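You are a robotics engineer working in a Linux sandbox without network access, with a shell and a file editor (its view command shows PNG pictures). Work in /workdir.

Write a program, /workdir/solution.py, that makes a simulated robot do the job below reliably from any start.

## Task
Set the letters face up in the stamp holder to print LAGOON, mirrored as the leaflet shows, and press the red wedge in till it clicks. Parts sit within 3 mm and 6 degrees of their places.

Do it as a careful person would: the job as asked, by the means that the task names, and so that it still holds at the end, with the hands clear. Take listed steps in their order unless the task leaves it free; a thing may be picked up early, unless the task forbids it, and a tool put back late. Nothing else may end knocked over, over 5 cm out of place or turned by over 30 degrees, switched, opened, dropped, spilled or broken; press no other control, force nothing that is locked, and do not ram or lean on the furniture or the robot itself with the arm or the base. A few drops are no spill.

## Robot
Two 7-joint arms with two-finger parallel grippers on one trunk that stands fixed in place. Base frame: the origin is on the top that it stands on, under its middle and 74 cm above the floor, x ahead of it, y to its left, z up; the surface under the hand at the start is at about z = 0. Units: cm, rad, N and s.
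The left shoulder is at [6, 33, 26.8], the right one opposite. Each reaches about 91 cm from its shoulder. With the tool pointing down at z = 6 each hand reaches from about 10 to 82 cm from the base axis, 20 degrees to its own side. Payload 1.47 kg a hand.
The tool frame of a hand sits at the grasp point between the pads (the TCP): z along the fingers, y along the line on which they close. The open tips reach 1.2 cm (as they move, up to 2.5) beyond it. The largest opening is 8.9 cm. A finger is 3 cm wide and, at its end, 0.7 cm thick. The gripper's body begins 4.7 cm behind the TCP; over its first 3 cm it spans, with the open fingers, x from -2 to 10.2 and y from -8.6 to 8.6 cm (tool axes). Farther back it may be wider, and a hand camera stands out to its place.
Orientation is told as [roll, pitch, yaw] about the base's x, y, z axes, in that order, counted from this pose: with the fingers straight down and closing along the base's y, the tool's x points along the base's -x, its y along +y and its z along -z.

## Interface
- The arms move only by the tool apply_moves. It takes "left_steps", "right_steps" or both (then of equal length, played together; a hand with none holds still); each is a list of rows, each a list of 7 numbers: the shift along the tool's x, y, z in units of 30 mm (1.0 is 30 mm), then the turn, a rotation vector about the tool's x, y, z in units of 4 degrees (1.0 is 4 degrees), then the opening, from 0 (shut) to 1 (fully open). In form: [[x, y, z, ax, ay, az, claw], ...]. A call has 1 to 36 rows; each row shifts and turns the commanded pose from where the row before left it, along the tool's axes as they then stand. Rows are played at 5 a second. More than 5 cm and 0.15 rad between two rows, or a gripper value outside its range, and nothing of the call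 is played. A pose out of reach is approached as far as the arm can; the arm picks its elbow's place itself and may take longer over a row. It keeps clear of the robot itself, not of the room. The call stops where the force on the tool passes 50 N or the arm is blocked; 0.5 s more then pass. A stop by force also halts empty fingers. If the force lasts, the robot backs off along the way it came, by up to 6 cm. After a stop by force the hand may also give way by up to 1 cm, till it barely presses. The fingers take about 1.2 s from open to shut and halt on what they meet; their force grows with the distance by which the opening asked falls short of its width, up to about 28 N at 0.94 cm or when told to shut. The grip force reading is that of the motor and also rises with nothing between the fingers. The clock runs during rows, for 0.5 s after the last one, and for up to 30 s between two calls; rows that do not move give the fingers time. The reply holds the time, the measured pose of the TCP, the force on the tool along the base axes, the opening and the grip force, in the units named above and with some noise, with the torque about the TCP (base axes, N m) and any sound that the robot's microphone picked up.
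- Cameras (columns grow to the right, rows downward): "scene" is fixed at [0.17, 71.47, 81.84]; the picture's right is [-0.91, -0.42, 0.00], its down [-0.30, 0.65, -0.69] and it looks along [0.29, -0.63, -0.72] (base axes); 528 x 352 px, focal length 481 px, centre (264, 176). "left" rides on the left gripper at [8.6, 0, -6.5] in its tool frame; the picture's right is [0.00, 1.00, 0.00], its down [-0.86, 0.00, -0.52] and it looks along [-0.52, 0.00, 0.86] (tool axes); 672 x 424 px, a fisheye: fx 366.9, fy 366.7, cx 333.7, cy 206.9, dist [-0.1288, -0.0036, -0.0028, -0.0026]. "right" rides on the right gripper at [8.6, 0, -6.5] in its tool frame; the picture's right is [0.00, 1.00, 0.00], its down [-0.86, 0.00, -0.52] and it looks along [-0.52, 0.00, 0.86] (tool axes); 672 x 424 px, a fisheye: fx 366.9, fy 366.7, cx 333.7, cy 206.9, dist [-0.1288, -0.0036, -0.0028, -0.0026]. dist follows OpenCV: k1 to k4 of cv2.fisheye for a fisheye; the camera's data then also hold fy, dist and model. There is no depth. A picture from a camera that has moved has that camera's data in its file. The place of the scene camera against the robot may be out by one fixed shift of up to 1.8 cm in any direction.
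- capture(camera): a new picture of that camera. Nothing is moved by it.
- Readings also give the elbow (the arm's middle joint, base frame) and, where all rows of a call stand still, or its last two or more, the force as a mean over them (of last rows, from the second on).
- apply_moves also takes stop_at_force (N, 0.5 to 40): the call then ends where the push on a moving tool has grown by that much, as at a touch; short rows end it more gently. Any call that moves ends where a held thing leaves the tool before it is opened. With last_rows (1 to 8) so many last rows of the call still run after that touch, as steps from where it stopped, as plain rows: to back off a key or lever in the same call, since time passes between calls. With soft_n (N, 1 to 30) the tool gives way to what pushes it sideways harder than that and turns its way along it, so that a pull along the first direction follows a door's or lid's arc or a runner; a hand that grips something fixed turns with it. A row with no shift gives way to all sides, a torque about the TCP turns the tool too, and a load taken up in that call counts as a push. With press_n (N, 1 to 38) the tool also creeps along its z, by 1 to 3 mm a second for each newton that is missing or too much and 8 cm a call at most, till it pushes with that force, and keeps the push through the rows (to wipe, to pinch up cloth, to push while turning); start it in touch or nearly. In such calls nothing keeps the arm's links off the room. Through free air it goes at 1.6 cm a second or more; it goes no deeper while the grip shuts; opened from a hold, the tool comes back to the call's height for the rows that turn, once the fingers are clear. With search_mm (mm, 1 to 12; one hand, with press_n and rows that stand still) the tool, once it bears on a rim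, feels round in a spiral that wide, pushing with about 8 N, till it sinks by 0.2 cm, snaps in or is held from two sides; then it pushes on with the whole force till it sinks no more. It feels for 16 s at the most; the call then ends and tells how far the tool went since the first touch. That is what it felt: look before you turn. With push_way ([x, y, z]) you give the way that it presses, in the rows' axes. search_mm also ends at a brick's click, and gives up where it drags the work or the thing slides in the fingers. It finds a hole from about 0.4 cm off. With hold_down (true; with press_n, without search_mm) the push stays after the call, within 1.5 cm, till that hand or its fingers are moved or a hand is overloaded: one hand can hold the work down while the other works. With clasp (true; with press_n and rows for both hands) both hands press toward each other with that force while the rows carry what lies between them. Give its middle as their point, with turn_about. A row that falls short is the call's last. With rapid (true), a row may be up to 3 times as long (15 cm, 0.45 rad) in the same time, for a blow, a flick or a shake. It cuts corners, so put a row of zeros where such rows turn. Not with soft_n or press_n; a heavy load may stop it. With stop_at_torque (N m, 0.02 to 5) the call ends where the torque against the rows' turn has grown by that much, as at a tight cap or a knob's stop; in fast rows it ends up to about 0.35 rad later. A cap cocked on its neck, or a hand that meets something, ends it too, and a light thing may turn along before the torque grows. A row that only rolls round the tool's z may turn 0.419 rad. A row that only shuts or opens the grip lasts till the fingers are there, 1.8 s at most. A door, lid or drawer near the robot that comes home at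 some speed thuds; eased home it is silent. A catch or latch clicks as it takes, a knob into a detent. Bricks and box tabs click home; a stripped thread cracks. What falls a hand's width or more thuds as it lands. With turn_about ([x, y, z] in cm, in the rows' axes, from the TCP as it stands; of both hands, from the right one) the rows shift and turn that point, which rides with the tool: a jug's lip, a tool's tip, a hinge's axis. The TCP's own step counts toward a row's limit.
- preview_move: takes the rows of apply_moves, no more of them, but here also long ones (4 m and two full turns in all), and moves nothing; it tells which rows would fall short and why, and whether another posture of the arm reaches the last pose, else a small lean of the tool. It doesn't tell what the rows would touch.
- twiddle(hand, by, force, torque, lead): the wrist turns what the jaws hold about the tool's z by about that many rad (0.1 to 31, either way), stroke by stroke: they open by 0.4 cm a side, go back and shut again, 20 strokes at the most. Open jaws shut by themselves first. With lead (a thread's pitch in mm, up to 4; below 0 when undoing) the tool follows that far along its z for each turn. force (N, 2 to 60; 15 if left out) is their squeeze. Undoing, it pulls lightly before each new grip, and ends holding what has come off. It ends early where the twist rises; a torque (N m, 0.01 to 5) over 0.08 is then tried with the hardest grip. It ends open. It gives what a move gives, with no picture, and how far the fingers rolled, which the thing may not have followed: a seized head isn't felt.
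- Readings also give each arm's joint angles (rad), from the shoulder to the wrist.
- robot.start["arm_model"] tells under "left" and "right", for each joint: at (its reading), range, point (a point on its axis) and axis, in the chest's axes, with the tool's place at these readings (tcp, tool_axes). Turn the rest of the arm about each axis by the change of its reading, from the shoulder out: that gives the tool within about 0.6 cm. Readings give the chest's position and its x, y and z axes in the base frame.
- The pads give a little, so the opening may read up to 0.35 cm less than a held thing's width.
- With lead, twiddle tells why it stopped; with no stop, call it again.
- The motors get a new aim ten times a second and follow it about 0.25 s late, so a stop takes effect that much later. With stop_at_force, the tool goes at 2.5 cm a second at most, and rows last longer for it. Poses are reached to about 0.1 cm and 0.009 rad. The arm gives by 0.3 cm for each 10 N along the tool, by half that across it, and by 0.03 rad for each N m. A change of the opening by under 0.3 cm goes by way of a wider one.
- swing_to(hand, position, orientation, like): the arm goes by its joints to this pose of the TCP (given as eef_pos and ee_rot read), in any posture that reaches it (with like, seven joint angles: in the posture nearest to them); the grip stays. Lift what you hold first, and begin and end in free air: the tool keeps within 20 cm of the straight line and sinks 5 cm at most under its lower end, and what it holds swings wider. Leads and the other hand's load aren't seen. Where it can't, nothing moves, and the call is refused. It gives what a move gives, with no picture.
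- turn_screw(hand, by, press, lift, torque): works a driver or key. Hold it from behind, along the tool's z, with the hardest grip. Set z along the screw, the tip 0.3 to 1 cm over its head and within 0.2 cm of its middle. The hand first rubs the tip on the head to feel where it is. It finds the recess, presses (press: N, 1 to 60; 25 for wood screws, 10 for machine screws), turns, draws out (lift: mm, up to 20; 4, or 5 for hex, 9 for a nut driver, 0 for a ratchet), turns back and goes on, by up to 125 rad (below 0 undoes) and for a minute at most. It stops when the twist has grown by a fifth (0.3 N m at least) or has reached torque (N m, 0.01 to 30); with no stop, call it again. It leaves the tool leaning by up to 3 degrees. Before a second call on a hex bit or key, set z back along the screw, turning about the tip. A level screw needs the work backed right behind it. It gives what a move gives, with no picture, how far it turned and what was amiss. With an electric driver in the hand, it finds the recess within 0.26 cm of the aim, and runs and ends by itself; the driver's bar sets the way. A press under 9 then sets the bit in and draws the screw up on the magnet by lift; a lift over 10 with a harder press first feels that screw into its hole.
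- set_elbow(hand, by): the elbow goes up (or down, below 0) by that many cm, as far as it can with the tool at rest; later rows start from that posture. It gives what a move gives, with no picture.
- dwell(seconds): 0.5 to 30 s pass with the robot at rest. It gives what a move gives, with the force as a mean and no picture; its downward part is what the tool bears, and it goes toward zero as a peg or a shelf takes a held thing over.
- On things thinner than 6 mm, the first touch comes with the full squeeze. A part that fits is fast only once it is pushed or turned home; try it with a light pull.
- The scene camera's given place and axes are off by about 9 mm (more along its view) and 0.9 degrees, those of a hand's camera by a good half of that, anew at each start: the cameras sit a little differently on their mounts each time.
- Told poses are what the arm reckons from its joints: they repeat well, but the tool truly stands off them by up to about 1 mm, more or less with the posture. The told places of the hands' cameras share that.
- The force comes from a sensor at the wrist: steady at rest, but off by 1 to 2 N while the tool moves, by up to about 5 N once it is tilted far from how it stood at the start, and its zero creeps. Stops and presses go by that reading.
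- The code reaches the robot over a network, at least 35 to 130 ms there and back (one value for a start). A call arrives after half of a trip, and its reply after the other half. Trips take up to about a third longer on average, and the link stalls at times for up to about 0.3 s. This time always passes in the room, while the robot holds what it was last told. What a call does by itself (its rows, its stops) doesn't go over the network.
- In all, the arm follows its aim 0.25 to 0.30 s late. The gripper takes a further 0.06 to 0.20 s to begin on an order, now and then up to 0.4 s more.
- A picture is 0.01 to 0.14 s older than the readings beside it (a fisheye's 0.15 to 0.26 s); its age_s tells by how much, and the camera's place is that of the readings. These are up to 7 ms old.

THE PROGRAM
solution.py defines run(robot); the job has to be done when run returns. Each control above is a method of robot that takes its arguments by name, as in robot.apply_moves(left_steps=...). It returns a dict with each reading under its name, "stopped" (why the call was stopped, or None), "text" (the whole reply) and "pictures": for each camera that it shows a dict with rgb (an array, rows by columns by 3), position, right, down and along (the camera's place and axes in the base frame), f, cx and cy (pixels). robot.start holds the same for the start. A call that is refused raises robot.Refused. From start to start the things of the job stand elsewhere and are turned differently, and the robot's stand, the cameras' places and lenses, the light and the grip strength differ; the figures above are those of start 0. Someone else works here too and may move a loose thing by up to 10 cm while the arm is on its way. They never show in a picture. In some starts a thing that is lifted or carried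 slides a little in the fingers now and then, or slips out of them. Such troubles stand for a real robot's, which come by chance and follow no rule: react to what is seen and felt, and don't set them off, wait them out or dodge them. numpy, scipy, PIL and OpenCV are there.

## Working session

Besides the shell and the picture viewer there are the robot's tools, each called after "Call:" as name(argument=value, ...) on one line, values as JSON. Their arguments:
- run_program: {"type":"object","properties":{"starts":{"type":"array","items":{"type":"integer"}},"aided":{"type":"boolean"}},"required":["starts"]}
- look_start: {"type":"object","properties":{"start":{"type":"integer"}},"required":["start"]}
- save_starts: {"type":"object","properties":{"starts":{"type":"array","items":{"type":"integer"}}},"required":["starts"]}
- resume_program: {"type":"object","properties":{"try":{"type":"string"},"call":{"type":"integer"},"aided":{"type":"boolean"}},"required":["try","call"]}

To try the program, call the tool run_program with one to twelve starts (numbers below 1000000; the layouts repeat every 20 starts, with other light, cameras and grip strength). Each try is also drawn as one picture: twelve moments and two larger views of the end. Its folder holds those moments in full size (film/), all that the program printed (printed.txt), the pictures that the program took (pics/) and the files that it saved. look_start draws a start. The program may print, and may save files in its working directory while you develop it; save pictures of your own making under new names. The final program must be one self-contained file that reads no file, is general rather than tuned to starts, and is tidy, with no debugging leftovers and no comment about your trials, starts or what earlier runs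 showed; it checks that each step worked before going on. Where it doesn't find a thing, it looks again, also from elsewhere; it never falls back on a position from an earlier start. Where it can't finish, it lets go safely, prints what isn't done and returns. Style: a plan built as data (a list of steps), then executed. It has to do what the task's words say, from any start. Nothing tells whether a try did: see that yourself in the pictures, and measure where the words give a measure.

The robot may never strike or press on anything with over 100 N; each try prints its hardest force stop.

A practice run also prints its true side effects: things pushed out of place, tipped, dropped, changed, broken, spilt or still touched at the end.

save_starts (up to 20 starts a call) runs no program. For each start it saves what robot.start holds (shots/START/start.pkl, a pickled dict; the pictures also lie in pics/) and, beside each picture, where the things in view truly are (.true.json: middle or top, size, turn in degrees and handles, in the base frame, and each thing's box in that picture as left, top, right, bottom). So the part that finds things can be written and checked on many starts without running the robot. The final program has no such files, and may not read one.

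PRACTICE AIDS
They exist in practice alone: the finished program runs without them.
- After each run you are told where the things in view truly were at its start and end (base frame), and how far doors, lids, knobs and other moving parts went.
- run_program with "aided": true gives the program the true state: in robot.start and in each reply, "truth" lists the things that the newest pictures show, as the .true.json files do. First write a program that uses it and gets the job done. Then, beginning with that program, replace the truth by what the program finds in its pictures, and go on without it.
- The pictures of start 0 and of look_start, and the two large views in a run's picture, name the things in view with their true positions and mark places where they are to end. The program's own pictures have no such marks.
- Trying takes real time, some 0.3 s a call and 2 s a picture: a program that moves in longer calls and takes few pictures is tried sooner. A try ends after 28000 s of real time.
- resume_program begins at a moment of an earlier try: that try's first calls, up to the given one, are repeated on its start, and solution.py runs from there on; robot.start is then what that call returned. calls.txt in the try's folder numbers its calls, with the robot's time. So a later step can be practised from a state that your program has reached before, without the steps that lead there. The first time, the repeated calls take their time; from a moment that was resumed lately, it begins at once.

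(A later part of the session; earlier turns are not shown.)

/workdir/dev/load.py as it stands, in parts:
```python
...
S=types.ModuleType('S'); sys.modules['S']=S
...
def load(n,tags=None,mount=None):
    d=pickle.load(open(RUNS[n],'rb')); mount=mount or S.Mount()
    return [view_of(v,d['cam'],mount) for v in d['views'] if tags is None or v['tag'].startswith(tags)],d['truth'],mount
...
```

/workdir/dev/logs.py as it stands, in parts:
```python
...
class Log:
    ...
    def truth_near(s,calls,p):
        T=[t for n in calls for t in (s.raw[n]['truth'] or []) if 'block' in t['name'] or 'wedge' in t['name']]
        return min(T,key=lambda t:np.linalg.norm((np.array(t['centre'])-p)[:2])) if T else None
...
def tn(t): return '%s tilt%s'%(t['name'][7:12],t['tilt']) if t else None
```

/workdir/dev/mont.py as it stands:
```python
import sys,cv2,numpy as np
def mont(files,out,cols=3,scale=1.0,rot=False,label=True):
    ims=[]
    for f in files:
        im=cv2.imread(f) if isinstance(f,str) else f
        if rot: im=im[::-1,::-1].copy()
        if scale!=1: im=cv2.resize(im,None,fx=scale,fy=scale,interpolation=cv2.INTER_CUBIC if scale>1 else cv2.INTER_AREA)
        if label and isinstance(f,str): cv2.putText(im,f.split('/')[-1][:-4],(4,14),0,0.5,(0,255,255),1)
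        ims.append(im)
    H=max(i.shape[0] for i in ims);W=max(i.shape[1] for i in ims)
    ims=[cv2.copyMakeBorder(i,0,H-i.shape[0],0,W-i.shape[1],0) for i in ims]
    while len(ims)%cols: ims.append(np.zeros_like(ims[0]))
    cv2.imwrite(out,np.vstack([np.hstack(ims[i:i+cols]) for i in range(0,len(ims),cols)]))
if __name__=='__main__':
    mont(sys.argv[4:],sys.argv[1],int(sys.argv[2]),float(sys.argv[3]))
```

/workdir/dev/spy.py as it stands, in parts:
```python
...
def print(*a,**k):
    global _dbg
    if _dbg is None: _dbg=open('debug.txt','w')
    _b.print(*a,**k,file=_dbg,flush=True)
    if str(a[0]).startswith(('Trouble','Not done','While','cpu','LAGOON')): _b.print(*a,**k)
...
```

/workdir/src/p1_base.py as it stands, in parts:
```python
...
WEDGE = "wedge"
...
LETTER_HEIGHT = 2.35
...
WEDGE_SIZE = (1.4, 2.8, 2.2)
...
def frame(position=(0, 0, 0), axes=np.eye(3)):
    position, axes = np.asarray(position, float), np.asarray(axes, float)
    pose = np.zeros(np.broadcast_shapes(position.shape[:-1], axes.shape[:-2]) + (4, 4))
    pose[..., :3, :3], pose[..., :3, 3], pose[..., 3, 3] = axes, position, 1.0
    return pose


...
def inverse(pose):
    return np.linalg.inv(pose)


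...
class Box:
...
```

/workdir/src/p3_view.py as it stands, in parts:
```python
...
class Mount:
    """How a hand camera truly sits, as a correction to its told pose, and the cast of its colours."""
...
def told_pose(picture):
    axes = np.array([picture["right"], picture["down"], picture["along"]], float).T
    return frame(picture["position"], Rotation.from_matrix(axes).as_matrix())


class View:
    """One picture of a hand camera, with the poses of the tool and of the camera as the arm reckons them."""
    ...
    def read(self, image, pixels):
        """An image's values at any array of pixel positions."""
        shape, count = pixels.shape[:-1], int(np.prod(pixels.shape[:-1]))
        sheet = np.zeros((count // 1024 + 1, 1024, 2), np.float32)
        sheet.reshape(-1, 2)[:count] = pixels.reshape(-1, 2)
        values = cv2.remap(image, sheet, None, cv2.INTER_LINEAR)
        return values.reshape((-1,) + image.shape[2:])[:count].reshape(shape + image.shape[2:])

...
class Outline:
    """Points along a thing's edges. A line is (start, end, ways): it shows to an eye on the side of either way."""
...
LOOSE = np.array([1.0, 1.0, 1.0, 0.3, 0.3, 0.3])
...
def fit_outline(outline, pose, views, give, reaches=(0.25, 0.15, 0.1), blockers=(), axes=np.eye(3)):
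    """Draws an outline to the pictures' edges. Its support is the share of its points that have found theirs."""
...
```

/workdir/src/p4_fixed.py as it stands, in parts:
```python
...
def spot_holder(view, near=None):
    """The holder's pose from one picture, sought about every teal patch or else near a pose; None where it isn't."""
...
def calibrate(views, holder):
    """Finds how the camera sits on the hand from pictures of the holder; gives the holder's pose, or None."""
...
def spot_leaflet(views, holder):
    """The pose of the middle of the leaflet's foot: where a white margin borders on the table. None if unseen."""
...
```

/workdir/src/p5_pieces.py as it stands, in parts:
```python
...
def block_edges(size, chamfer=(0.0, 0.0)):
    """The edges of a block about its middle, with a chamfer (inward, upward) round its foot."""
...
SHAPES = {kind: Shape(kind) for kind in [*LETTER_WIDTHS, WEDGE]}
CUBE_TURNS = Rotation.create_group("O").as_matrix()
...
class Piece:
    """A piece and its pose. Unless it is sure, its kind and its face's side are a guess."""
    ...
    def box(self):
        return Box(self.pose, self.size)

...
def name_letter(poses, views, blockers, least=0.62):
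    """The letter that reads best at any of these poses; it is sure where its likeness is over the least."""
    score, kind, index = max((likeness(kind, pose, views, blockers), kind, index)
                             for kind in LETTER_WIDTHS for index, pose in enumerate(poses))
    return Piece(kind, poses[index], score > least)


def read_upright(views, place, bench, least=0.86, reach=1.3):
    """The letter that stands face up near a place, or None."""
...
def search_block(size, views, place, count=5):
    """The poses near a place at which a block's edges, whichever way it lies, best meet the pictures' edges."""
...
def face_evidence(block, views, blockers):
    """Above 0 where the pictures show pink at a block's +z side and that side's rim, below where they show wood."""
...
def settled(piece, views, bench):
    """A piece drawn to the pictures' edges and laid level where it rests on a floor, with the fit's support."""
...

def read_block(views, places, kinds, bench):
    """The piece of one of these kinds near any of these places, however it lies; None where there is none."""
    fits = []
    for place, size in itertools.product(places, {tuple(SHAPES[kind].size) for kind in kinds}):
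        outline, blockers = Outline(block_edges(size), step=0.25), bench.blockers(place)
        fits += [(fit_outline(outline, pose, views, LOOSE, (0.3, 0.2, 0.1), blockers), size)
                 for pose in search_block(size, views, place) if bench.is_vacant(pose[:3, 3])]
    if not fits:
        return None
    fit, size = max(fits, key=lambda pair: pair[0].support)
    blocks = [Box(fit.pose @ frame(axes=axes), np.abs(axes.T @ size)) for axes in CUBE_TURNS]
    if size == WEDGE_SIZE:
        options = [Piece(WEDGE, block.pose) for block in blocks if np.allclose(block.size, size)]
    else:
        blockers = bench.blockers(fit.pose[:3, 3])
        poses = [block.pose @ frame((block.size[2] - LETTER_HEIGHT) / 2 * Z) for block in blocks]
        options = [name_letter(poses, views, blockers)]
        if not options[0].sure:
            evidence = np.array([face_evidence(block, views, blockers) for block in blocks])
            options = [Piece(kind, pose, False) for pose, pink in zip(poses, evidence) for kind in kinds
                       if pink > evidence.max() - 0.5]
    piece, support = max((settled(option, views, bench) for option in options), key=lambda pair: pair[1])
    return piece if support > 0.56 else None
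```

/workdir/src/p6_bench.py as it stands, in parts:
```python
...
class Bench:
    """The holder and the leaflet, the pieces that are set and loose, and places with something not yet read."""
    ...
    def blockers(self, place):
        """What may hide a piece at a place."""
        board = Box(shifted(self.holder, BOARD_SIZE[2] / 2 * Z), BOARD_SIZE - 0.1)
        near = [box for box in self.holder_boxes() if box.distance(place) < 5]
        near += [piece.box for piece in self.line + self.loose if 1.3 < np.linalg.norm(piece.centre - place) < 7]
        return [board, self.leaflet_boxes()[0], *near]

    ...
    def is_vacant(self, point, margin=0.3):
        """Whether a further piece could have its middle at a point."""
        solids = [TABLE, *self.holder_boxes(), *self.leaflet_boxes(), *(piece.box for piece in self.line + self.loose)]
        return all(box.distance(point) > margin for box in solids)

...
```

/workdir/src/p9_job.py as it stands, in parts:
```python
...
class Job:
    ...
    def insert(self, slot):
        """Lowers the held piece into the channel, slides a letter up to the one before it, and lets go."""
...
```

View /workdir/runs/027_start1000/film.png

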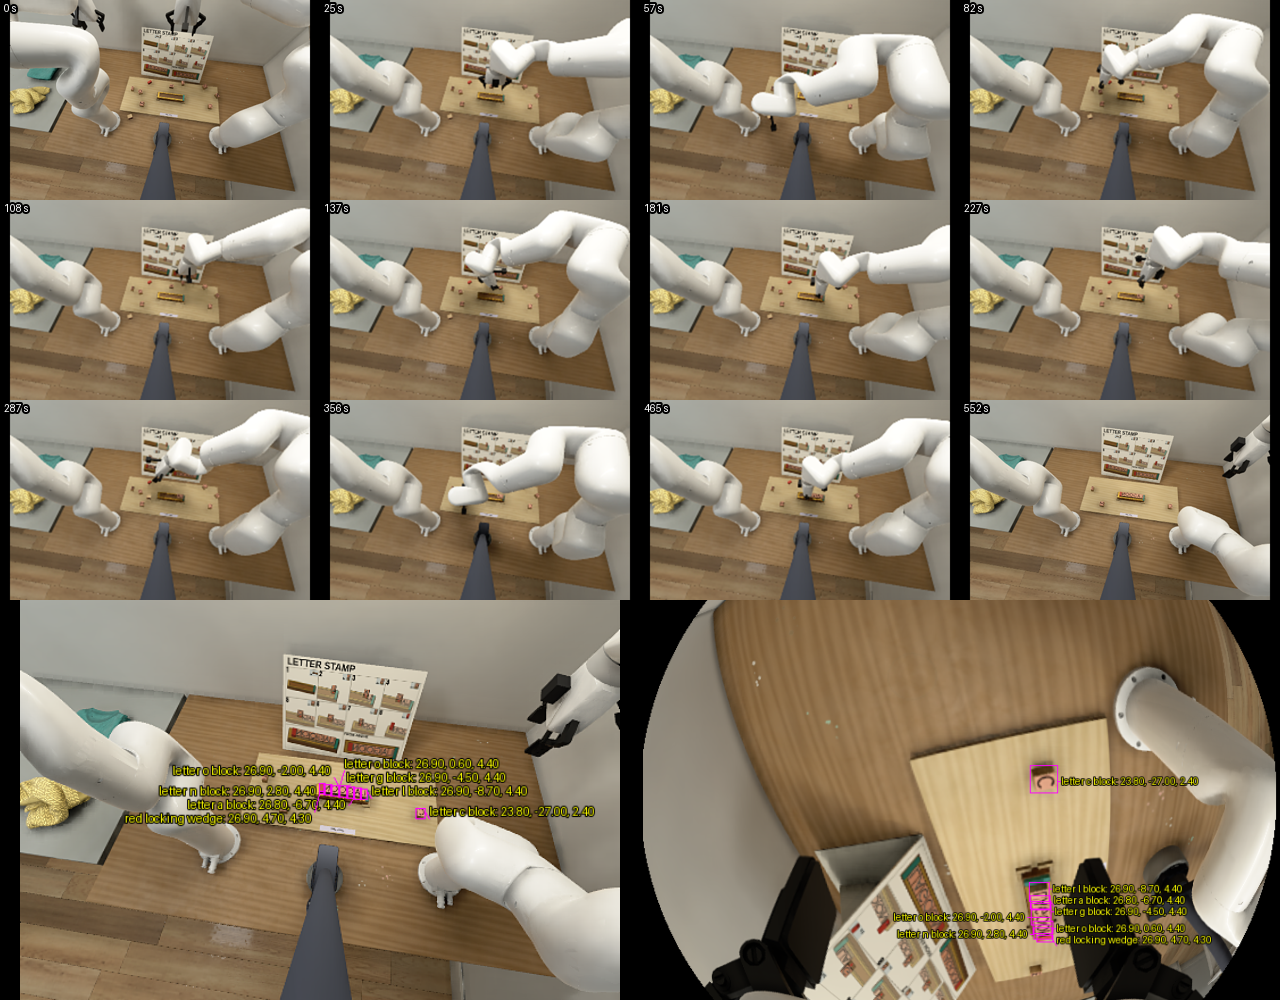

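```bash
cd /workdir && ls runs/027_start1000 runs/027_start1000/pics | head -30; ls runs/027_start1000/pics | wc -l; ls runs/027_start1000/film
```

```text
runs/027_start1000:
calls.txt
film
film.png
pics
printed.txt
solution.py

runs/027_start1000/pics:
000_left.json
000_left.png
000_right.json
000_right.png
000_scene.json
000_scene.png
007_right.json
007_right.png
011_right.json
011_right.png
014_right.json
014_right.png
018_right.json
018_right.png
021_right.json
021_right.png
025_right.json
025_right.png
029_right.json
029_right.png
032_right.json
160
00_0s.png
01_25s.png
02_57s.png
03_82s.png
04_108s.png
05_137s.png
06_181s.png
07_227s.png
08_287s.png
09_356s.png
10_465s.png
11_552s.png
```

```bash
cd /workdir && cat > dev/lastpics.py <<'EOF'
import sys,glob,cv2,numpy as np,json
ims=[]
for f in sys.argv[2:]:
    p=sorted(glob.glob(f+'/pics/*_right.png'))[-1]; im=cv2.imread(p)
    im=cv2.resize(im[60:330,150:520],None,fx=1.15,fy=1.15); cv2.putText(im,f[-9:],(4,16),0,.55,(0,255,255),2); ims.append(im)
while len(ims)%3: ims.append(np.zeros_like(ims[0]))
cv2.imwrite(sys.argv[1],np.vstack([np.hstack(ims[i:i+3]) for i in range(0,len(ims),3)]))
EOF
python3 dev/lastpics.py ends027.png runs/027_start*; cat runs/027_start1000/calls.txt | sed -n 120,260p | awk '{printf "%s:%s:%s  ", $1,$2,substr($4,1,3)}' | fold -w 200
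```

```text
120:167.0:app  121:169.5:swi  122:170.5:swi  123:171.5:dwe  124:171.6:cap  125:172.7:app  126:174.5:app  127:176.1:app  128:177.5:app  129:180.1:swi  130:181.1:swi  131:182.2:dwe  132:182.2:cap  133:1
83.1:app  134:184.9:app  135:188.1:app  136:188.9:app  137:191.0:app  138:192.6:app  139:193.6:app  140:194.6:dwe  141:194.6:cap  142:197.8:app  143:199.4:swi  144:200.4:dwe  145:200.5:cap  146:201.3:
app  147:203.1:app  148:204.5:app  149:205.9:app  150:206.9:swi  151:208.8:swi  152:209.8:dwe  153:209.9:cap  154:213.2:app  155:215.2:app  156:216.6:app  157:217.6:app  158:219.4:app  159:221.2:swi  
160:222.2:swi  161:223.2:dwe  162:223.2:cap  163:227.3:swi  164:230.9:swi  165:231.9:dwe  166:232.0:cap  167:234.7:swi  168:235.6:swi  169:236.7:dwe  170:236.7:cap  171:239.1:swi  172:240.1:dwe  173:2
40.2:cap  174:242.6:swi  175:243.6:dwe  176:243.7:cap  177:249.7:app  178:251.8:swi  179:252.8:dwe  180:252.9:cap  181:255.0:swi  182:256.0:dwe  183:256.1:cap  184:258.7:swi  185:259.8:dwe  186:259.8:
cap  187:261.6:swi  188:262.6:dwe  189:262.6:cap  190:264.2:swi  191:265.3:dwe  192:265.3:cap  193:267.0:swi  194:268.0:dwe  195:268.1:cap  196:269.7:swi  197:274.0:swi  198:275.1:dwe  199:275.1:cap  
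200:277.6:swi  201:278.6:dwe  202:278.7:cap  203:286.5:swi  204:287.6:swi  205:288.6:dwe  206:288.7:cap  207:290.3:swi  208:292.6:swi  209:293.6:dwe  210:293.7:cap  211:296.6:swi  212:297.6:swi  213:2
98.6:dwe  214:298.6:cap  215:299.9:swi  216:302.2:swi  217:303.3:dwe  218:303.4:cap  219:304.8:swi  220:306.4:swi  221:307.4:dwe  222:307.4:cap  223:309.7:swi  224:311.9:swi  225:312.9:dwe  226:312.9:
cap  227:316.8:swi  228:320.4:swi  229:321.4:dwe  230:321.4:cap  231:324.2:swi  232:325.2:swi  233:326.2:dwe  234:326.2:cap  235:328.6:swi  236:329.6:dwe  237:329.7:cap  238:332.2:swi  239:333.2:dwe  
240:333.3:cap  241:338.3:swi  242:340.2:swi  243:341.3:dwe  244:341.3:cap  245:343.6:app  246:346.2:swi  247:349.5:swi  248:350.6:dwe  249:350.6:cap  250:351.4:app  251:353.2:app  252:354.6:app  253:3
56.0:app  254:358.9:swi  255:362.7:swi  256:363.7:dwe  257:363.8:cap  258:366.2:app  259:368.9:app  260:370.3:app  
```

View /workdir/ends027.png

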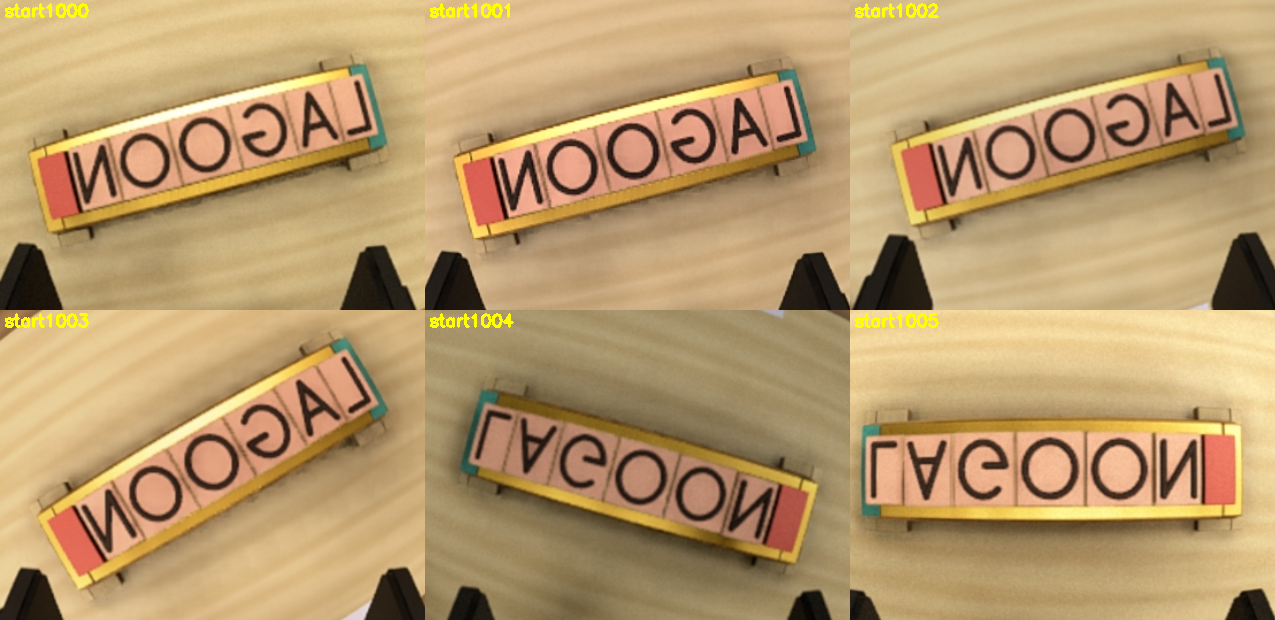

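```bash
cd /workdir && cat > dev/pics.py <<'EOF'
import sys,glob,cv2,numpy as np,json,os
f=sys.argv[1]; out=sys.argv[2]; ims=[]
for n in sys.argv[3:]:
    p=f+'/pics/%03d_right.png'%int(n)
    im=cv2.imread(p); j=json.load(open(p[:-3]+'json')); im=cv2.resize(im[:,100:570],None,fx=.9,fy=.9,interpolation=cv2.INTER_AREA)
    cv2.putText(im,n+' '+str(np.round(j['position'],0)),(4,16),0,.55,(0,255,255),2); ims.append(im)
while len(ims)%3: ims.append(np.zeros_like(ims[0]))
cv2.imwrite(out,np.vstack([np.hstack(ims[i:i+3]) for i in range(0,len(ims),3)]))
EOF
ls runs/027_start1000/pics | grep right.png | cut -c1-3 | tr '\n' ' '; python3 dev/pics.py runs/027_start1000 m.png 145 153 162 166 170 173 249 257 176
```

```text
000 007 011 014 018 021 025 029 032 036 039 043 046 050 054 057 062 067 072 077 082 087 091 098 108 117 123 133 143 149 158 168 172 181 191 196 200 204 207 212 215 218 221 224 228 250 253 258 262 266 271 275 279 284 288 291 294 299 304 314 324 329 337 347 352 361 370 375 383 393 397 405 415 419 424 433 440 452 [ WARN:0@0.007] global loadsave.cpp:275 findDecoder imread_('runs/027_start1000/pics/145_right.png'): can't open/read file: check file path/integrity
Traceback (most recent call last):
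  File "/workdir/dev/pics.py", line 5, in <module>
    im=cv2.imread(p); j=json.load(open(p[:-3]+'json')); im=cv2.resize(im[:,100:570],None,fx=.9,fy=.9,interpolation=cv2.INTER_AREA)
                                  ~~~~^^^^^^^^^^^^^^^
FileNotFoundError: [Errno 2] No such file or directory: 'runs/027_start1000/pics/145_right.json'
```

View /workdir/m.png

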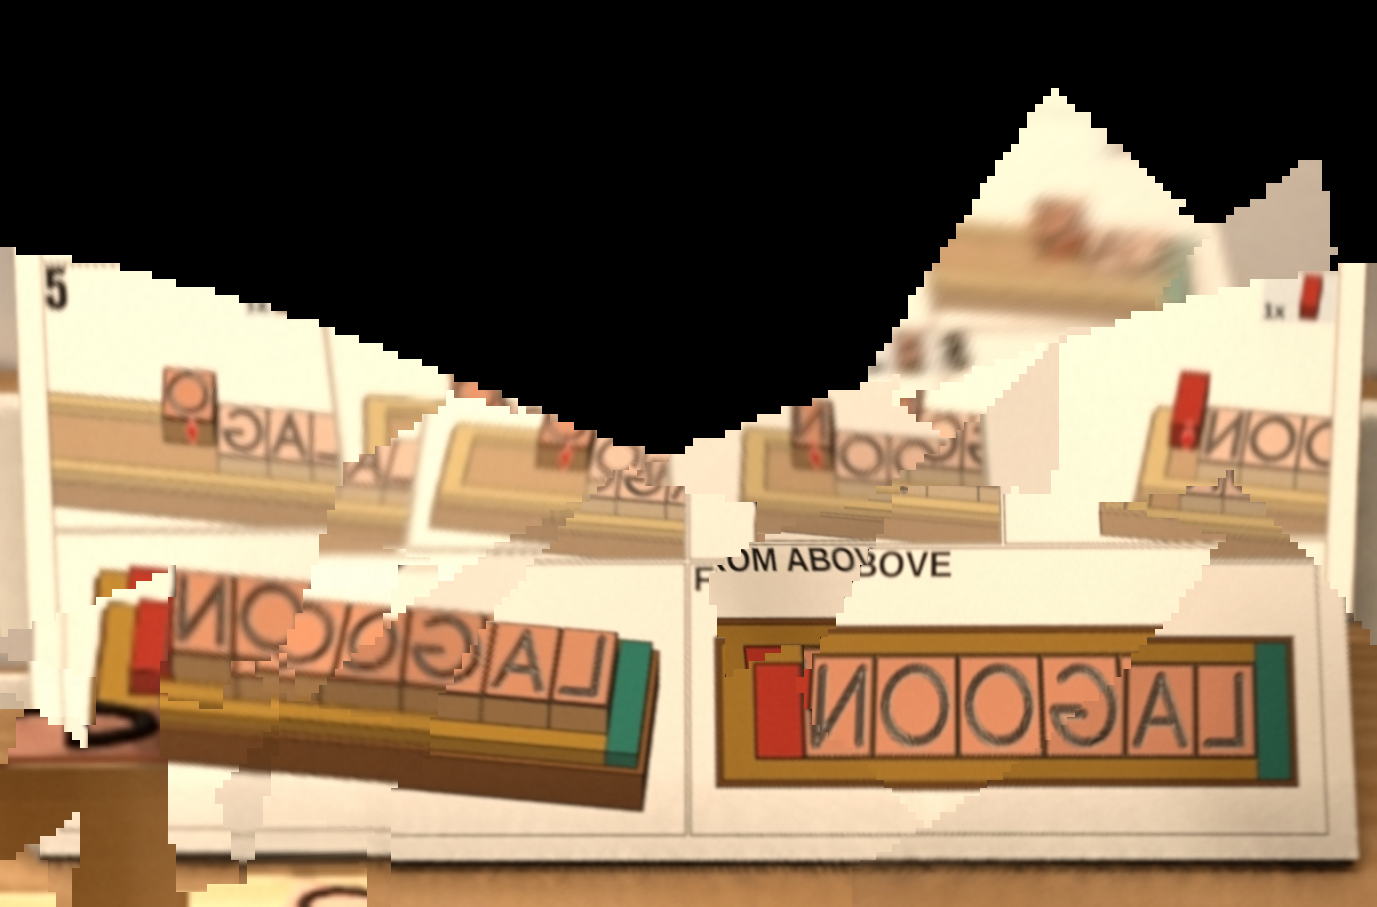

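```bash
cd /workdir && cat > dev/pics.py <<'EOF'
import sys,glob,cv2,numpy as np,json,os
f=sys.argv[1]; out=sys.argv[2]; ims=[]
caps=[int(l.split()[0]) for l in open(f+'/calls.txt') if 'capture' in l]
files=sorted(glob.glob(f+'/pics/*_right.png'))[1:]; assert len(caps)==len(files),(len(caps),len(files))
m=dict(zip(caps,files))
ns=[c for c in caps if int(sys.argv[3])<=c<=int(sys.argv[4])] if len(sys.argv)==5 else list(map(int,sys.argv[3:]))
for n in ns:
    p=m[n]
    im=cv2.imread(p); j=json.load(open(p[:-3]+'json')); im=cv2.resize(im[:,100:570],None,fx=.9,fy=.9,interpolation=cv2.INTER_AREA)
    cv2.putText(im,str(n)+' '+str(np.round(j['position'],0)),(4,16),0,.55,(0,255,255),2); ims.append(im)
while len(ims)%3: ims.append(np.zeros_like(ims[0]))
cv2.imwrite(out,np.vstack([np.hstack(ims[i:i+3]) for i in range(0,len(ims),3)]))
EOF
python3 dev/pics.py runs/027_start1000 g1000.png 145 153 162 166 170 173 176 249 257
```

```text
(no output)
```

View /workdir/g1000.png

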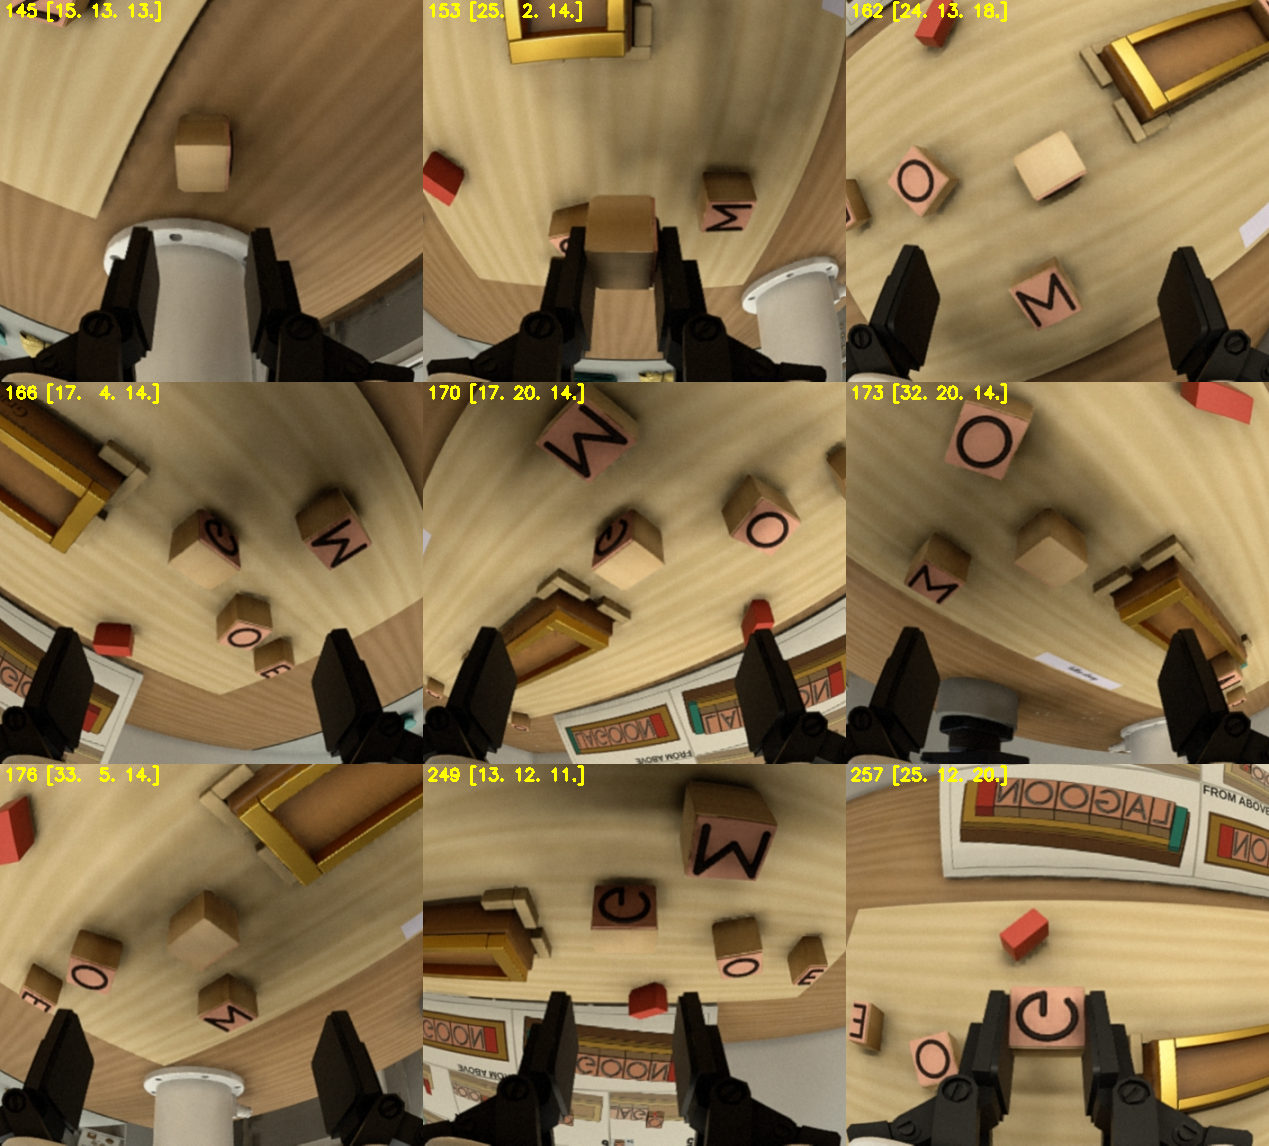

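```bash
cd /workdir && cat dev/load.py | head -40; cat runs/027_start1000/pics/181_right.json; python3 - <<'EOF'
import pickle,glob
d=pickle.load(open(glob.glob('/workdir/runs/026_start33/log.pkl')[0],'rb')); print(d['cam'])
EOF
```

```text
import sys,pickle,glob,types,os,time
import numpy as np, cv2
sys.path.insert(0,'/workdir/dev')
from mont import mont
S=types.ModuleType('S'); sys.modules['S']=S
for f in sorted(glob.glob('/workdir/src/p*.py')):
    exec(compile(open(f).read(),f,'exec'),S.__dict__)
np.set_printoptions(precision=3,suppress=True,linewidth=200)
RUNS={int(p.split('start')[1].split('/')[0]):p for p in sorted(glob.glob('/workdir/runs/01[0-2]_start*/data.pkl'))}
def view_of(v,cam,mount):
    T=v['told']; pic=dict(rgb=v['rgb'],position=T[:3,3],right=T[:3,0],down=T[:3,1],along=T[:3,2],**cam)
    w=S.View(pic,mount,v['tool'],T,v['gap']); w.tag=v['tag']; w.truth=v.get('truth'); w.q=v.get('q'); return w
def load(n,tags=None,mount=None):
    d=pickle.load(open(RUNS[n],'rb')); mount=mount or S.Mount()
    return [view_of(v,d['cam'],mount) for v in d['views'] if tags is None or v['tag'].startswith(tags)],d['truth'],mount
def bgr(im): return np.clip(im,0,255).astype(np.uint8)[...,::-1].copy()
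def th(T,name): return [t for t in T if name in t['name']]
def pose_of(t): return S.flat(*t['centre'][:2],np.radians(t['yaw']))
def loadc(n,tags=None):
    H,F,ch,cast=pickle.load(open('/workdir/dev/cal.pkl','rb'))[n]; m=S.Mount(); m.change=ch; m.cast=cast
    vs,T,m=load(n,tags,m); return vs,T,H,F
{"position": [24.72, 2.49, 13.88], "right": [-1.0, 0.0003, -0.0018], "down": [-0.0011, 0.6925, 0.7214], "along": [0.0015, 0.7214, -0.6925], "f": 366.9, "cx": 333.7, "cy": 206.9, "fy": 366.7, "dist": [-0.1288, -0.0036, -0.0028, -0.0026], "model": "fisheye", "age_s": 0.198}{'f': 366.9, 'fy': 366.7, 'cx': 333.7, 'cy': 206.9, 'dist': array([-0.1288, -0.0036, -0.0028, -0.0026])}
```

```bash
cd /workdir && cat > dev/raw.py <<'EOF'
import sys; sys.path.insert(0,'/workdir/dev')
from logs import *
import json
from scipy.spatial.transform import Rotation
CAM=S.frame((8.6,0,-6.5),Rotation.from_matrix(np.array([[0,1,0],[-0.855,0,-0.519],[-0.519,0,0.855]]).T).as_matrix())
class Raw:
    def __init__(s,f):
        caps=[int(l.split()[0]) for l in open(f+'/calls.txt') if 'capture' in l]
        s.files=dict(zip(caps,sorted(glob.glob(f+'/pics/*_right.png'))[1:])); s.caps=caps; s.mount=S.Mount()
        vs=[s.view(n) for n in caps[:6]]
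        h=S.spot_holder(vs[0]); s.holder=S.calibrate(vs,h); s.leaflet=S.spot_leaflet(vs+[s.view(n) for n in caps[6:12]],s.holder)
    def view(s,n,gap=8.88):
        p=s.files[n]; j=json.load(open(p[:-3]+'json')); j['rgb']=cv2.imread(p)[...,::-1]
        T=S.told_pose(j); v=S.View(j,s.mount,T@S.inverse(CAM),T,gap); v.call=n; return v
    def bench(s):
        B=S.Bench(); B.holder=s.holder; B.leaflet=s.leaflet; B.mapped=True; return B
EOF
cat > dev/t41.py <<'EOF'
from raw import *
R=Raw('runs/027_start1000'); B=R.bench(); print(R.holder[:2,3],R.mount.change)
vs=[R.view(n) for n in (162,166,170,173,176)]
old=S.settled
def spy(p,v,b):
    r=old(p,v,b); print('  settled',p.kind,p.sure,r[0].centre,round(r[1],2),r[0].level); return r
S.settled=spy
for place in ([24.8,12,2.4],[24.8,12.2,2.4],[24.6,11.9,2.4]):
    place=np.array(place); print(S.read_upright(vs[:1],place,B))
    for size in {tuple(S.SHAPES[k].size) for k in 'LAGON'}:
        o=S.Outline(S.block_edges(size),step=.25)
        print(size,[round(S.fit_outline(o,p,vs,S.LOOSE,(0.3,0.2,0.1),B.blockers(place)).support,2) for p in S.search_block(size,vs,place)])
    pc=S.read_block(vs,[place],sorted(set('LAGON')),B); print(pc and pc.kind)
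EOF
cd dev && sed -i "s#runs/027#/workdir/runs/027#" t41.py && python3 t41.py
```

```text
[26.751 -1.842] [ 0.25   0.057 -0.53  -0.001  0.008 -0.003]
None
(np.float64(2.1), np.float64(2.8), np.float64(2.35)) [0.67, 0.77, 0.49, 0.43]
(np.float64(2.6), np.float64(2.8), np.float64(2.35)) [0.68, 0.56, 0.64, 0.4, 0.55]
(np.float64(2.0), np.float64(2.8), np.float64(2.35)) [0.65, 0.61, 0.41, 0.43, 0.55]
(np.float64(1.8), np.float64(2.8), np.float64(2.35)) [0.67, 0.63, 0.4, 0.4, 0.37]
(np.float64(2.4), np.float64(2.8), np.float64(2.35)) [0.68, 0.68, 0.51, 0.54, 0.44]
  settled A False [24.919 12.176  2.378] 0.5 True
  settled G False [24.959 12.177  2.374] 0.46 True
  settled L False [25.049 12.169  2.376] 0.42 True
  settled N False [24.919 12.177  2.375] 0.48 True
  settled O False [25.002 12.164  2.559] 0.53 True
  settled A False [24.919 12.176  2.378] 0.5 True
  settled G False [24.96  12.178  2.374] 0.46 True
  settled L False [25.049 12.17   2.376] 0.42 True
  settled N False [24.921 12.177  2.375] 0.48 True
  settled O False [25.002 12.164  2.558] 0.52 True
  settled A False [24.878 12.169  2.371] 0.37 True
  settled G False [24.987 12.193  2.378] 0.36 True
  settled L False [24.922 12.194  2.374] 0.28 True
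  settled N False [24.914 12.142  2.374] 0.34 True
  settled O False [24.971 12.145  2.375] 0.32 True
  settled A False [24.878 12.169  2.371] 0.37 True
  settled G False [24.983 12.193  2.377] 0.36 True
  settled L False [24.917 12.201  2.374] 0.29 True
  settled N False [24.906 12.148  2.374] 0.34 True
  settled O False [24.958 12.145  2.374] 0.32 True
None
None
(np.float64(2.1), np.float64(2.8), np.float64(2.35)) [0.67, 0.68, 0.49, 0.43, 0.56]
(np.float64(2.6), np.float64(2.8), np.float64(2.35)) [0.68, 0.62, 0.68, 0.42, 0.44]
(np.float64(2.0), np.float64(2.8), np.float64(2.35)) [0.67, 0.61, 0.42, 0.47, 0.55]
(np.float64(1.8), np.float64(2.8), np.float64(2.35)) [0.66, 0.63, 0.42, 0.44, 0.43]
(np.float64(2.4), np.float64(2.8), np.float64(2.35)) [0.64, 0.7, 0.54, 0.47, 0.44]
  settled G True [24.912 12.184  2.404] 0.73 True
G
None
(np.float64(2.1), np.float64(2.8), np.float64(2.35)) [0.66, 0.76, 0.49, 0.41, 0.42]
(np.float64(2.6), np.float64(2.8), np.float64(2.35)) [0.68, 0.62, 0.66, 0.4, 0.41]
(np.float64(2.0), np.float64(2.8), np.float64(2.35)) [0.66, 0.59, 0.4, 0.45, 0.56]
(np.float64(1.8), np.float64(2.8), np.float64(2.35)) [0.66, 0.63, 0.42, 0.38, 0.44]
(np.float64(2.4), np.float64(2.8), np.float64(2.35)) [0.7, 0.68, 0.51, 0.54, 0.45]
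  settled A False [24.918 12.184  2.378] 0.5 True
  settled G False [24.96  12.178  2.374] 0.46 True
  settled L False [25.049 12.17   2.376] 0.42 True
  settled N False [24.919 12.18   2.375] 0.48 True
  settled O False [25.003 12.166  2.559] 0.52 True
  settled A False [24.919 12.184  2.378] 0.5 True
  settled G False [24.96  12.177  2.374] 0.46 True
  settled L False [25.049 12.17   2.376] 0.42 True
  settled N False [24.918 12.182  2.375] 0.48 True
  settled O False [25.003 12.166  2.559] 0.53 True
  settled A False [24.88  12.167  2.372] 0.37 True
  settled G False [24.991 12.194  2.377] 0.35 True
  settled L False [24.932 12.191  2.375] 0.28 True
  settled N False [24.917 12.162  2.374] 0.34 True
  settled O False [24.975 12.189  2.374] 0.31 True
  settled A False [24.879 12.164  2.372] 0.38 True
  settled G False [24.988 12.194  2.377] 0.36 True
  settled L False [24.932 12.194  2.374] 0.28 True
  settled N False [24.919 12.151  2.374] 0.35 True
  settled O False [24.982 12.193  2.375] 0.3 True
None
```

```bash
cd /workdir && grep -n "reads" dev/*.py | cut -c1-220 | head -20; cat dev/t30.py; ls runs/*/log.pkl | wc -l
```

```text
dev/final_v1.py:773:    """The letter that reads best at any of these poses; it is sure where its likeness is over the least."""
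dev/final_v1.py:1453:        """Finds and reads all loose pieces afresh."""
dev/logs.py:8:        s.reads=s.d.get('reads',[]); s.calls=s.d['calls']
dev/spy.py:33:_run=run; _log=[]; _calls=[]; _reads=[]
dev/spy.py:53:            r=old(views,place,*a,**k); _reads.append((name,[v.call for v in views],place,what(a),None if r is None or name=='odd_places' else (r.kind,r.pose,r.sure),spy.n)); return r
dev/spy.py:80:        pickle.dump(dict(views=_log,calls=_calls,reads=_reads,cam={k:c[k] for k in ('f','fy','cx','cy','dist')}),open('log.pkl','wb'))
dev/t17.py:16:    for name,calls,place,_,res,n in L.reads:
dev/t18.py:12:    for name,calls,place,kinds,res,n in L.reads:
dev/t20.py:4:name,calls,place,kinds,res,n=[r for r in L.reads if r[0]=='read_block'][0]
dev/t27.py:4:for name,calls,place,_,res,n in L.reads:
dev/t28.py:7:    for name,calls,place,_,res,n in L.reads:
dev/t30.py:8:    for name,calls,place,extra,res,n in L.reads:
dev/t32.py:9:    for name,calls,place,extra,_,n in L.reads[:22]:
# replays all logged read_upright calls with the current code and compares with the truth
from logs import *
from S import *
import glob,collections
C=collections.Counter()
for f in sorted(sum((glob.glob('/workdir/runs/'+a) for a in sys.argv[1:]),[])):
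    L=Log(f)
    for name,calls,place,extra,res,n in L.reads:
        if name!='read_upright' or not calls: continue
        B=L.bench(calls[-1],False); V=[L.view(c) for c in calls]
        least=0.66 if len(calls)==1 and V[0].gap<6 else 0.86
        pc=S.read_upright(V,place,B,least)
        t=L.truth_near(calls[-1:],place) ; t2=L.truth_near(calls,place)
        t=t2
        there=t and t['tilt']<4 and 'wedge' not in t['name'] and np.linalg.norm((np.array(t['centre'])-place)[:2])<1.3
        if pc is None:
            C['none there' if there else 'none ok']+=1
            if there: print(f[-12:],n,len(calls),'missed',t['name'][7],t['centre'],'before',res and res[0])
        else:
            t=L.truth_near(calls,pc.centre); err=np.linalg.norm(np.array(t['centre'])-pc.centre)
            ok=t['name'][7].upper()==pc.kind and t['tilt']<4 and err<0.5
            C['ok' if ok else 'WRONG']+=1
            if not ok: print(f[-12:],n,len(calls),'WRONG',pc.kind,pc.centre,tn(t),t['centre'],'before',res and res[0])
print(C)
65
```

```bash
cd /workdir && cat dev/t18.py; cat dev/t28.py; sed -n 40,62p dev/spy.py | cut -c1-240
```

```text
from logs import *
from S import *
import glob
sup=[]
_s=S.settled
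def st(*a):
    r=_s(*a); sup.append(round(r[1],2)); return r
S.settled=st
ims=[]
for f in sorted(glob.glob(sys.argv[1])):
    L=Log(f)
    for name,calls,place,kinds,res,n in L.reads:
        if name!='read_block' or len(place)>1: continue
        sup.clear(); B=L.bench(calls[-1]); V=[L.view(c) for c in calls]
        pc=S.read_block(V,place,kinds,B); t=L.truth_near(calls,place[0])
        if pc is None: print(f[-2:],'None',max(sup,default=0),tn(t),np.linalg.norm(place[0]-t['centre']).round(1)); continue
        print(f[-2:],len(V),pc.kind,pc.sure,'tilt %.0f'%np.degrees(np.arccos(np.clip(pc.pose[2,2],-1,1))),'sup',sorted(sup)[::-1][:4],tn(t),(pc.centre-t['centre']).round(2))
        if not pc.sure or pc.kind==WEDGE and max(sup)<0.7: ims+=[overlay(v,pc,f[-2:]+pc.kind,100,2) for v in (V*2)[:5]]
tile(ims,5,'m.png')
from logs import *
from S import *
import glob
low=[];false=[];data=[]
for f in sorted(glob.glob('runs/017*')+glob.glob('runs/019*')+glob.glob('runs/02*')):
    L=Log(f); done=set()
    for name,calls,place,_,res,n in L.reads:
        if name!='odd_places' or tuple(calls) in done or len(done)>2: continue
        done.add(tuple(calls)); B=L.bench(calls[-1],False); V=[L.view(c) for c in calls]
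        T={(t['name'][7],*t['centre'],t['tilt']) for v in V for t in v.truth if ('block' in t['name'] or 'wedge' in t['name']) and t['centre'][2]<3.5}
        P=odd_places(V,B.holder,B.known())
        for t in T:
            m=max([m for p,m in P if np.hypot(*(p[:2]-t[1:3]))<1.6],default=0)
            if m<0.6: low.append((round(float(m),2),f[5:],n,t))
        F=[(round(float(m),2),*p[:2].round(0).tolist()) for p,m in P if min(np.hypot(*(p[:2]-t[1:3])) for t in T)>3 and min(np.hypot(*(p[:2]-b)) for b in ((0,0),(6,33),(6,-33)))>8]
        print(f[5:],n,F[:5],len(F))
for x in sorted(low): print(x)
def run(robot):
    spy=Spy(robot); fits=[]
    global fit_outline
    _fo=fit_outline
    def fit_outline(*a,**k):
        f=_fo(*a,**k); fits.append(f.support); return f
    def pic(self,v):
        v.call=spy.n
        _log.append(dict(tag=str(spy.n),rgb=v.rgb.astype(np.uint8),told=v.told,tool=v.tool,gap=v.gap,q=self.q,truth=spy.truth,state=pickle.dumps(dict(holder=self.bench.holder,leaflet=self.bench.leaflet,change=self.mount.change,cast=self.mou
    _wrap(Hand,'picture',pic)
    def mark(name,what):
        old=globals()[name]
        def new(views,place,*a,**k):
            r=old(views,place,*a,**k); _reads.append((name,[v.call for v in views],place,what(a),None if r is None or name=='odd_places' else (r.kind,r.pose,r.sure),spy.n)); return r
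        globals()[name]=new
    mark('read_upright',lambda a:None); mark('read_block',lambda a:a[0]); mark('odd_places',lambda a:None)
    def near(p):
        T=[t for t in spy.truth or [] if 'block' in t['name'] or 'wedge' in t['name']]
        if not T: return ''
        t=min(T,key=lambda t:np.linalg.norm(p-t['centre'])); return 'true %s %s tilt%s yaw%s'%(t['name'][7:12],t['centre'],t['tilt'],t['yaw'])
    _wrap(Bench,'enter',lambda s,r,p,place=None: (p is not None or place is not None) and print('   [%d] enter'%spy.n,_d(p),'at',place,'sup %.2f'%(fits[-1] if fits else 0)))
    _wrap(Job,'look_again',lambda s,r,p: print('   [%d] again'%spy.n,r,_d(p),'sup %.2f'%fits[-1],near(p.centre)))
    _wrap(Job,'pick',lambda s,r,p,g: print('   [%d] t%.0f picked'%(spy.n,spy.t),r,'gap',s.hand.gap,'w',g.width,'hold %.1f'%g.hold))
```

```bash
cd /workdir && cp src/p5_pieces.py dev/p5_v1.py.txt && python3 - <<'EOF'
p='src/p5_pieces.py'; s=open(p).read()
i=s.index('def read_block(')
s=s[:i]+'''def block_readings(box, views, kinds, bench):
    """The pieces that a block may be: the letter that reads on one of its sides or else, as guesses, any of them."""
    blocks = [Box(box.pose @ frame(axes=axes), np.abs(axes.T @ box.size)) for axes in CUBE_TURNS]
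    if np.allclose(box.size, WEDGE_SIZE):
        return [Piece(WEDGE, block.pose) for block in blocks if np.allclose(block.size, WEDGE_SIZE)]
    blockers = bench.blockers(box.centre)
    poses = [block.pose @ frame((block.size[2] - LETTER_HEIGHT) / 2 * Z) for block in blocks]
    named = name_letter(poses, views, blockers)
    if named.sure:
        return [named]
    evidence = np.array([face_evidence(block, views, blockers) for block in blocks])
    return [Piece(kind, pose, False) for pose, pink in zip(poses, evidence) for kind in kinds
            if pink > evidence.max() - 0.5]


def read_block(views, places, kinds, bench):
    """The piece of one of these kinds near any of these places, however it lies; None where there is none."""
    fits = []
    for place, size in itertools.product(places, {tuple(SHAPES[kind].size) for kind in kinds}):
        outline, blockers = Outline(block_edges(size), step=0.25), bench.blockers(place)
        fits += [(fit_outline(outline, pose, views, LOOSE, (0.3, 0.2, 0.1), blockers), np.array(size))
                 for pose in search_block(size, views, place) if bench.is_vacant(pose[:3, 3])]
    fits.sort(key=lambda pair: -pair[0].support)
    found = []
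    for rank, (fit, size) in enumerate(fits[:4]):
        if fit.support < 0.45 or any(piece.sure for piece, _ in found):
            break
        options = block_readings(Box(fit.pose, size), views, kinds, bench)
        readings = [settled(option, views, bench) for option in options if option.sure or not found]
        found += [(piece, support) for piece, support in readings if support > 0.56]
    return max(found, key=lambda pair: (pair[0].sure, pair[1]))[0] if found else None
'''
s=s.replace("for rank, (fit, size) in enumerate(fits[:4]):","for fit, size in fits[:4]:")
open(p,'w').write(s)
EOF
cat > dev/t42.py <<'EOF'
# replays logged read_block calls with the current code
from logs import *
import glob,collections,time
C=collections.Counter(); T=[]
for f in sorted(sum((glob.glob('/workdir/runs/'+a) for a in sys.argv[1:]),[])):
    if not os.path.exists(f+'/log.pkl'): continue
    L=Log(f)
    for name,calls,place,kinds,res,n in L.reads:
        if name!='read_block' or len(place)>1: continue
        B=L.bench(calls[-1]); V=[L.view(c) for c in calls]; t0=time.time()
        pc=S.read_block(V,place,kinds,B); T.append(time.time()-t0); t=L.truth_near(calls,place[0])
        there=t and np.linalg.norm((place[0]-t['centre'])[:2])<1.8
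        def grade(k,pose,sure):
            t=L.truth_near(calls,pose[:3,3]); err=np.linalg.norm(pose[:3,3]-t['centre']); tilt=np.degrees(np.arccos(np.clip(pose[2,2],-1,1)))
            name='wedge' if 'wedge' in t['name'] else t['name'][7].upper()
            return ('sure' if sure else 'guess')+('_ok' if err<0.4 and abs(tilt-t['tilt'])<12 and (k==name or not sure) else '_WRONG')
        new=grade(pc.kind,pc.pose,pc.sure) if pc else 'missed' if there else 'none'
        old=grade(*res) if res else 'missed' if there else 'none'
        C[old,new]+=1
        if old!=new or 'WRONG' in new or new=='missed': print(f[-12:],n,len(V),old,'->',new,tn(t),t and t['centre'],pc and (pc.kind,pc.centre),flush=True)
print(C); print('time',np.mean(T),np.max(T))
EOF
cd dev && python3 t41.py | grep -v "^(np\|settled . False"; (OMP_NUM_THREADS=1 python3 t42.py '021*' '022*' '023*' '017*' '019*'> /tmp/a.txt 2>&1 &  OMP_NUM_THREADS=1 python3 t42.py '024*' '025*' '026*' '020*' > /tmp/b.txt 2>&1; wait); cat /tmp/a.txt /tmp/b.txt
```

```text
[26.751 -1.842] [ 0.25   0.057 -0.53  -0.001  0.008 -0.003]
None
  settled G True [24.912 12.184  2.404] 0.73 True
G
None
  settled G True [24.912 12.184  2.404] 0.73 True
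G
None
  settled G True [24.913 12.183  2.404] 0.73 True
G
/017_start19 54 5 guess_ok -> sure_ok o blo tilt90 [46.6, -12.6, 1.4] ('O', array([ 46.724, -12.678,   1.401]))
s/021_start7 76 5 missed -> missed g blo tilt90 [37.1, 22.3, 1.4] None
/023_start19 57 5 guess_ok -> sure_ok o blo tilt90 [46.6, -12.6, 1.4] ('O', array([ 46.554, -12.605,   1.397]))
/023_start19 153 5 guess_ok -> sure_ok o blo tilt90 [46.6, -12.6, 1.4] ('O', array([ 46.56 , -12.622,   1.398]))
Counter({('sure_ok', 'sure_ok'): 76, ('none', 'none'): 4, ('guess_ok', 'sure_ok'): 3, ('guess_ok', 'guess_ok'): 1, ('missed', 'missed'): 1})
time 1.8167722337386187 6.564628601074219
s/020_start0 181 4 guess_ok -> sure_ok g blo tilt90 [4.7, 22.3, 1.2] ('G', array([ 4.674, 22.306,  1.201]))
s/020_start5 145 5 missed -> missed g blo tilt0 [24.6, -17.9, 2.4] None
s/020_start5 160 5 guess_ok -> sure_ok l blo tilt90 [28.5, 12.0, 2.1] ('L', array([28.602, 12.035,  2.1  ]))
s/020_start6 130 5 guess_ok -> sure_ok a blo tilt90 [32.3, -45.7, 1.1] ('A', array([ 32.373, -45.571,   1.052]))
s/020_start6 267 5 missed -> missed o blo tilt32 [17.1, -31.1, 1.7] None
s/020_start6 443 4 guess_WRONG -> none king  tilt0 [38.0, -18.2, 2.3] None
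s/020_start6 462 4 guess_WRONG -> none king  tilt0 [38.0, -18.2, 2.3] None
s/020_start6 479 5 missed -> missed o blo tilt31 [17.1, -31.1, 1.7] None
s/020_start6 587 5 missed -> missed o blo tilt31 [17.1, -31.1, 1.7] None
s/020_start6 699 4 guess_WRONG -> none a blo tilt90 [37.8, -38.2, 2.3] None
s/020_start6 735 5 missed -> missed o blo tilt31 [17.1, -31.1, 1.7] None
s/020_start6 843 5 missed -> missed o blo tilt31 [17.1, -31.1, 1.7] None
s/020_start6 955 4 guess_WRONG -> none a blo tilt90 [37.8, -38.2, 2.3] None
s/020_start6 991 5 missed -> missed o blo tilt31 [17.1, -31.1, 1.7] None
/025_start27 77 5 missed -> missed g blo tilt90 [37.1, 22.3, 1.4] None
/025_start39 59 5 guess_ok -> sure_ok o blo tilt90 [46.6, -12.6, 1.4] ('O', array([ 46.598, -12.567,   1.399]))
Counter({('sure_ok', 'sure_ok'): 135, ('none', 'none'): 14, ('missed', 'missed'): 8, ('guess_ok', 'sure_ok'): 4, ('guess_WRONG', 'none'): 4})
time 1.7771016641096635 5.309230089187622
```

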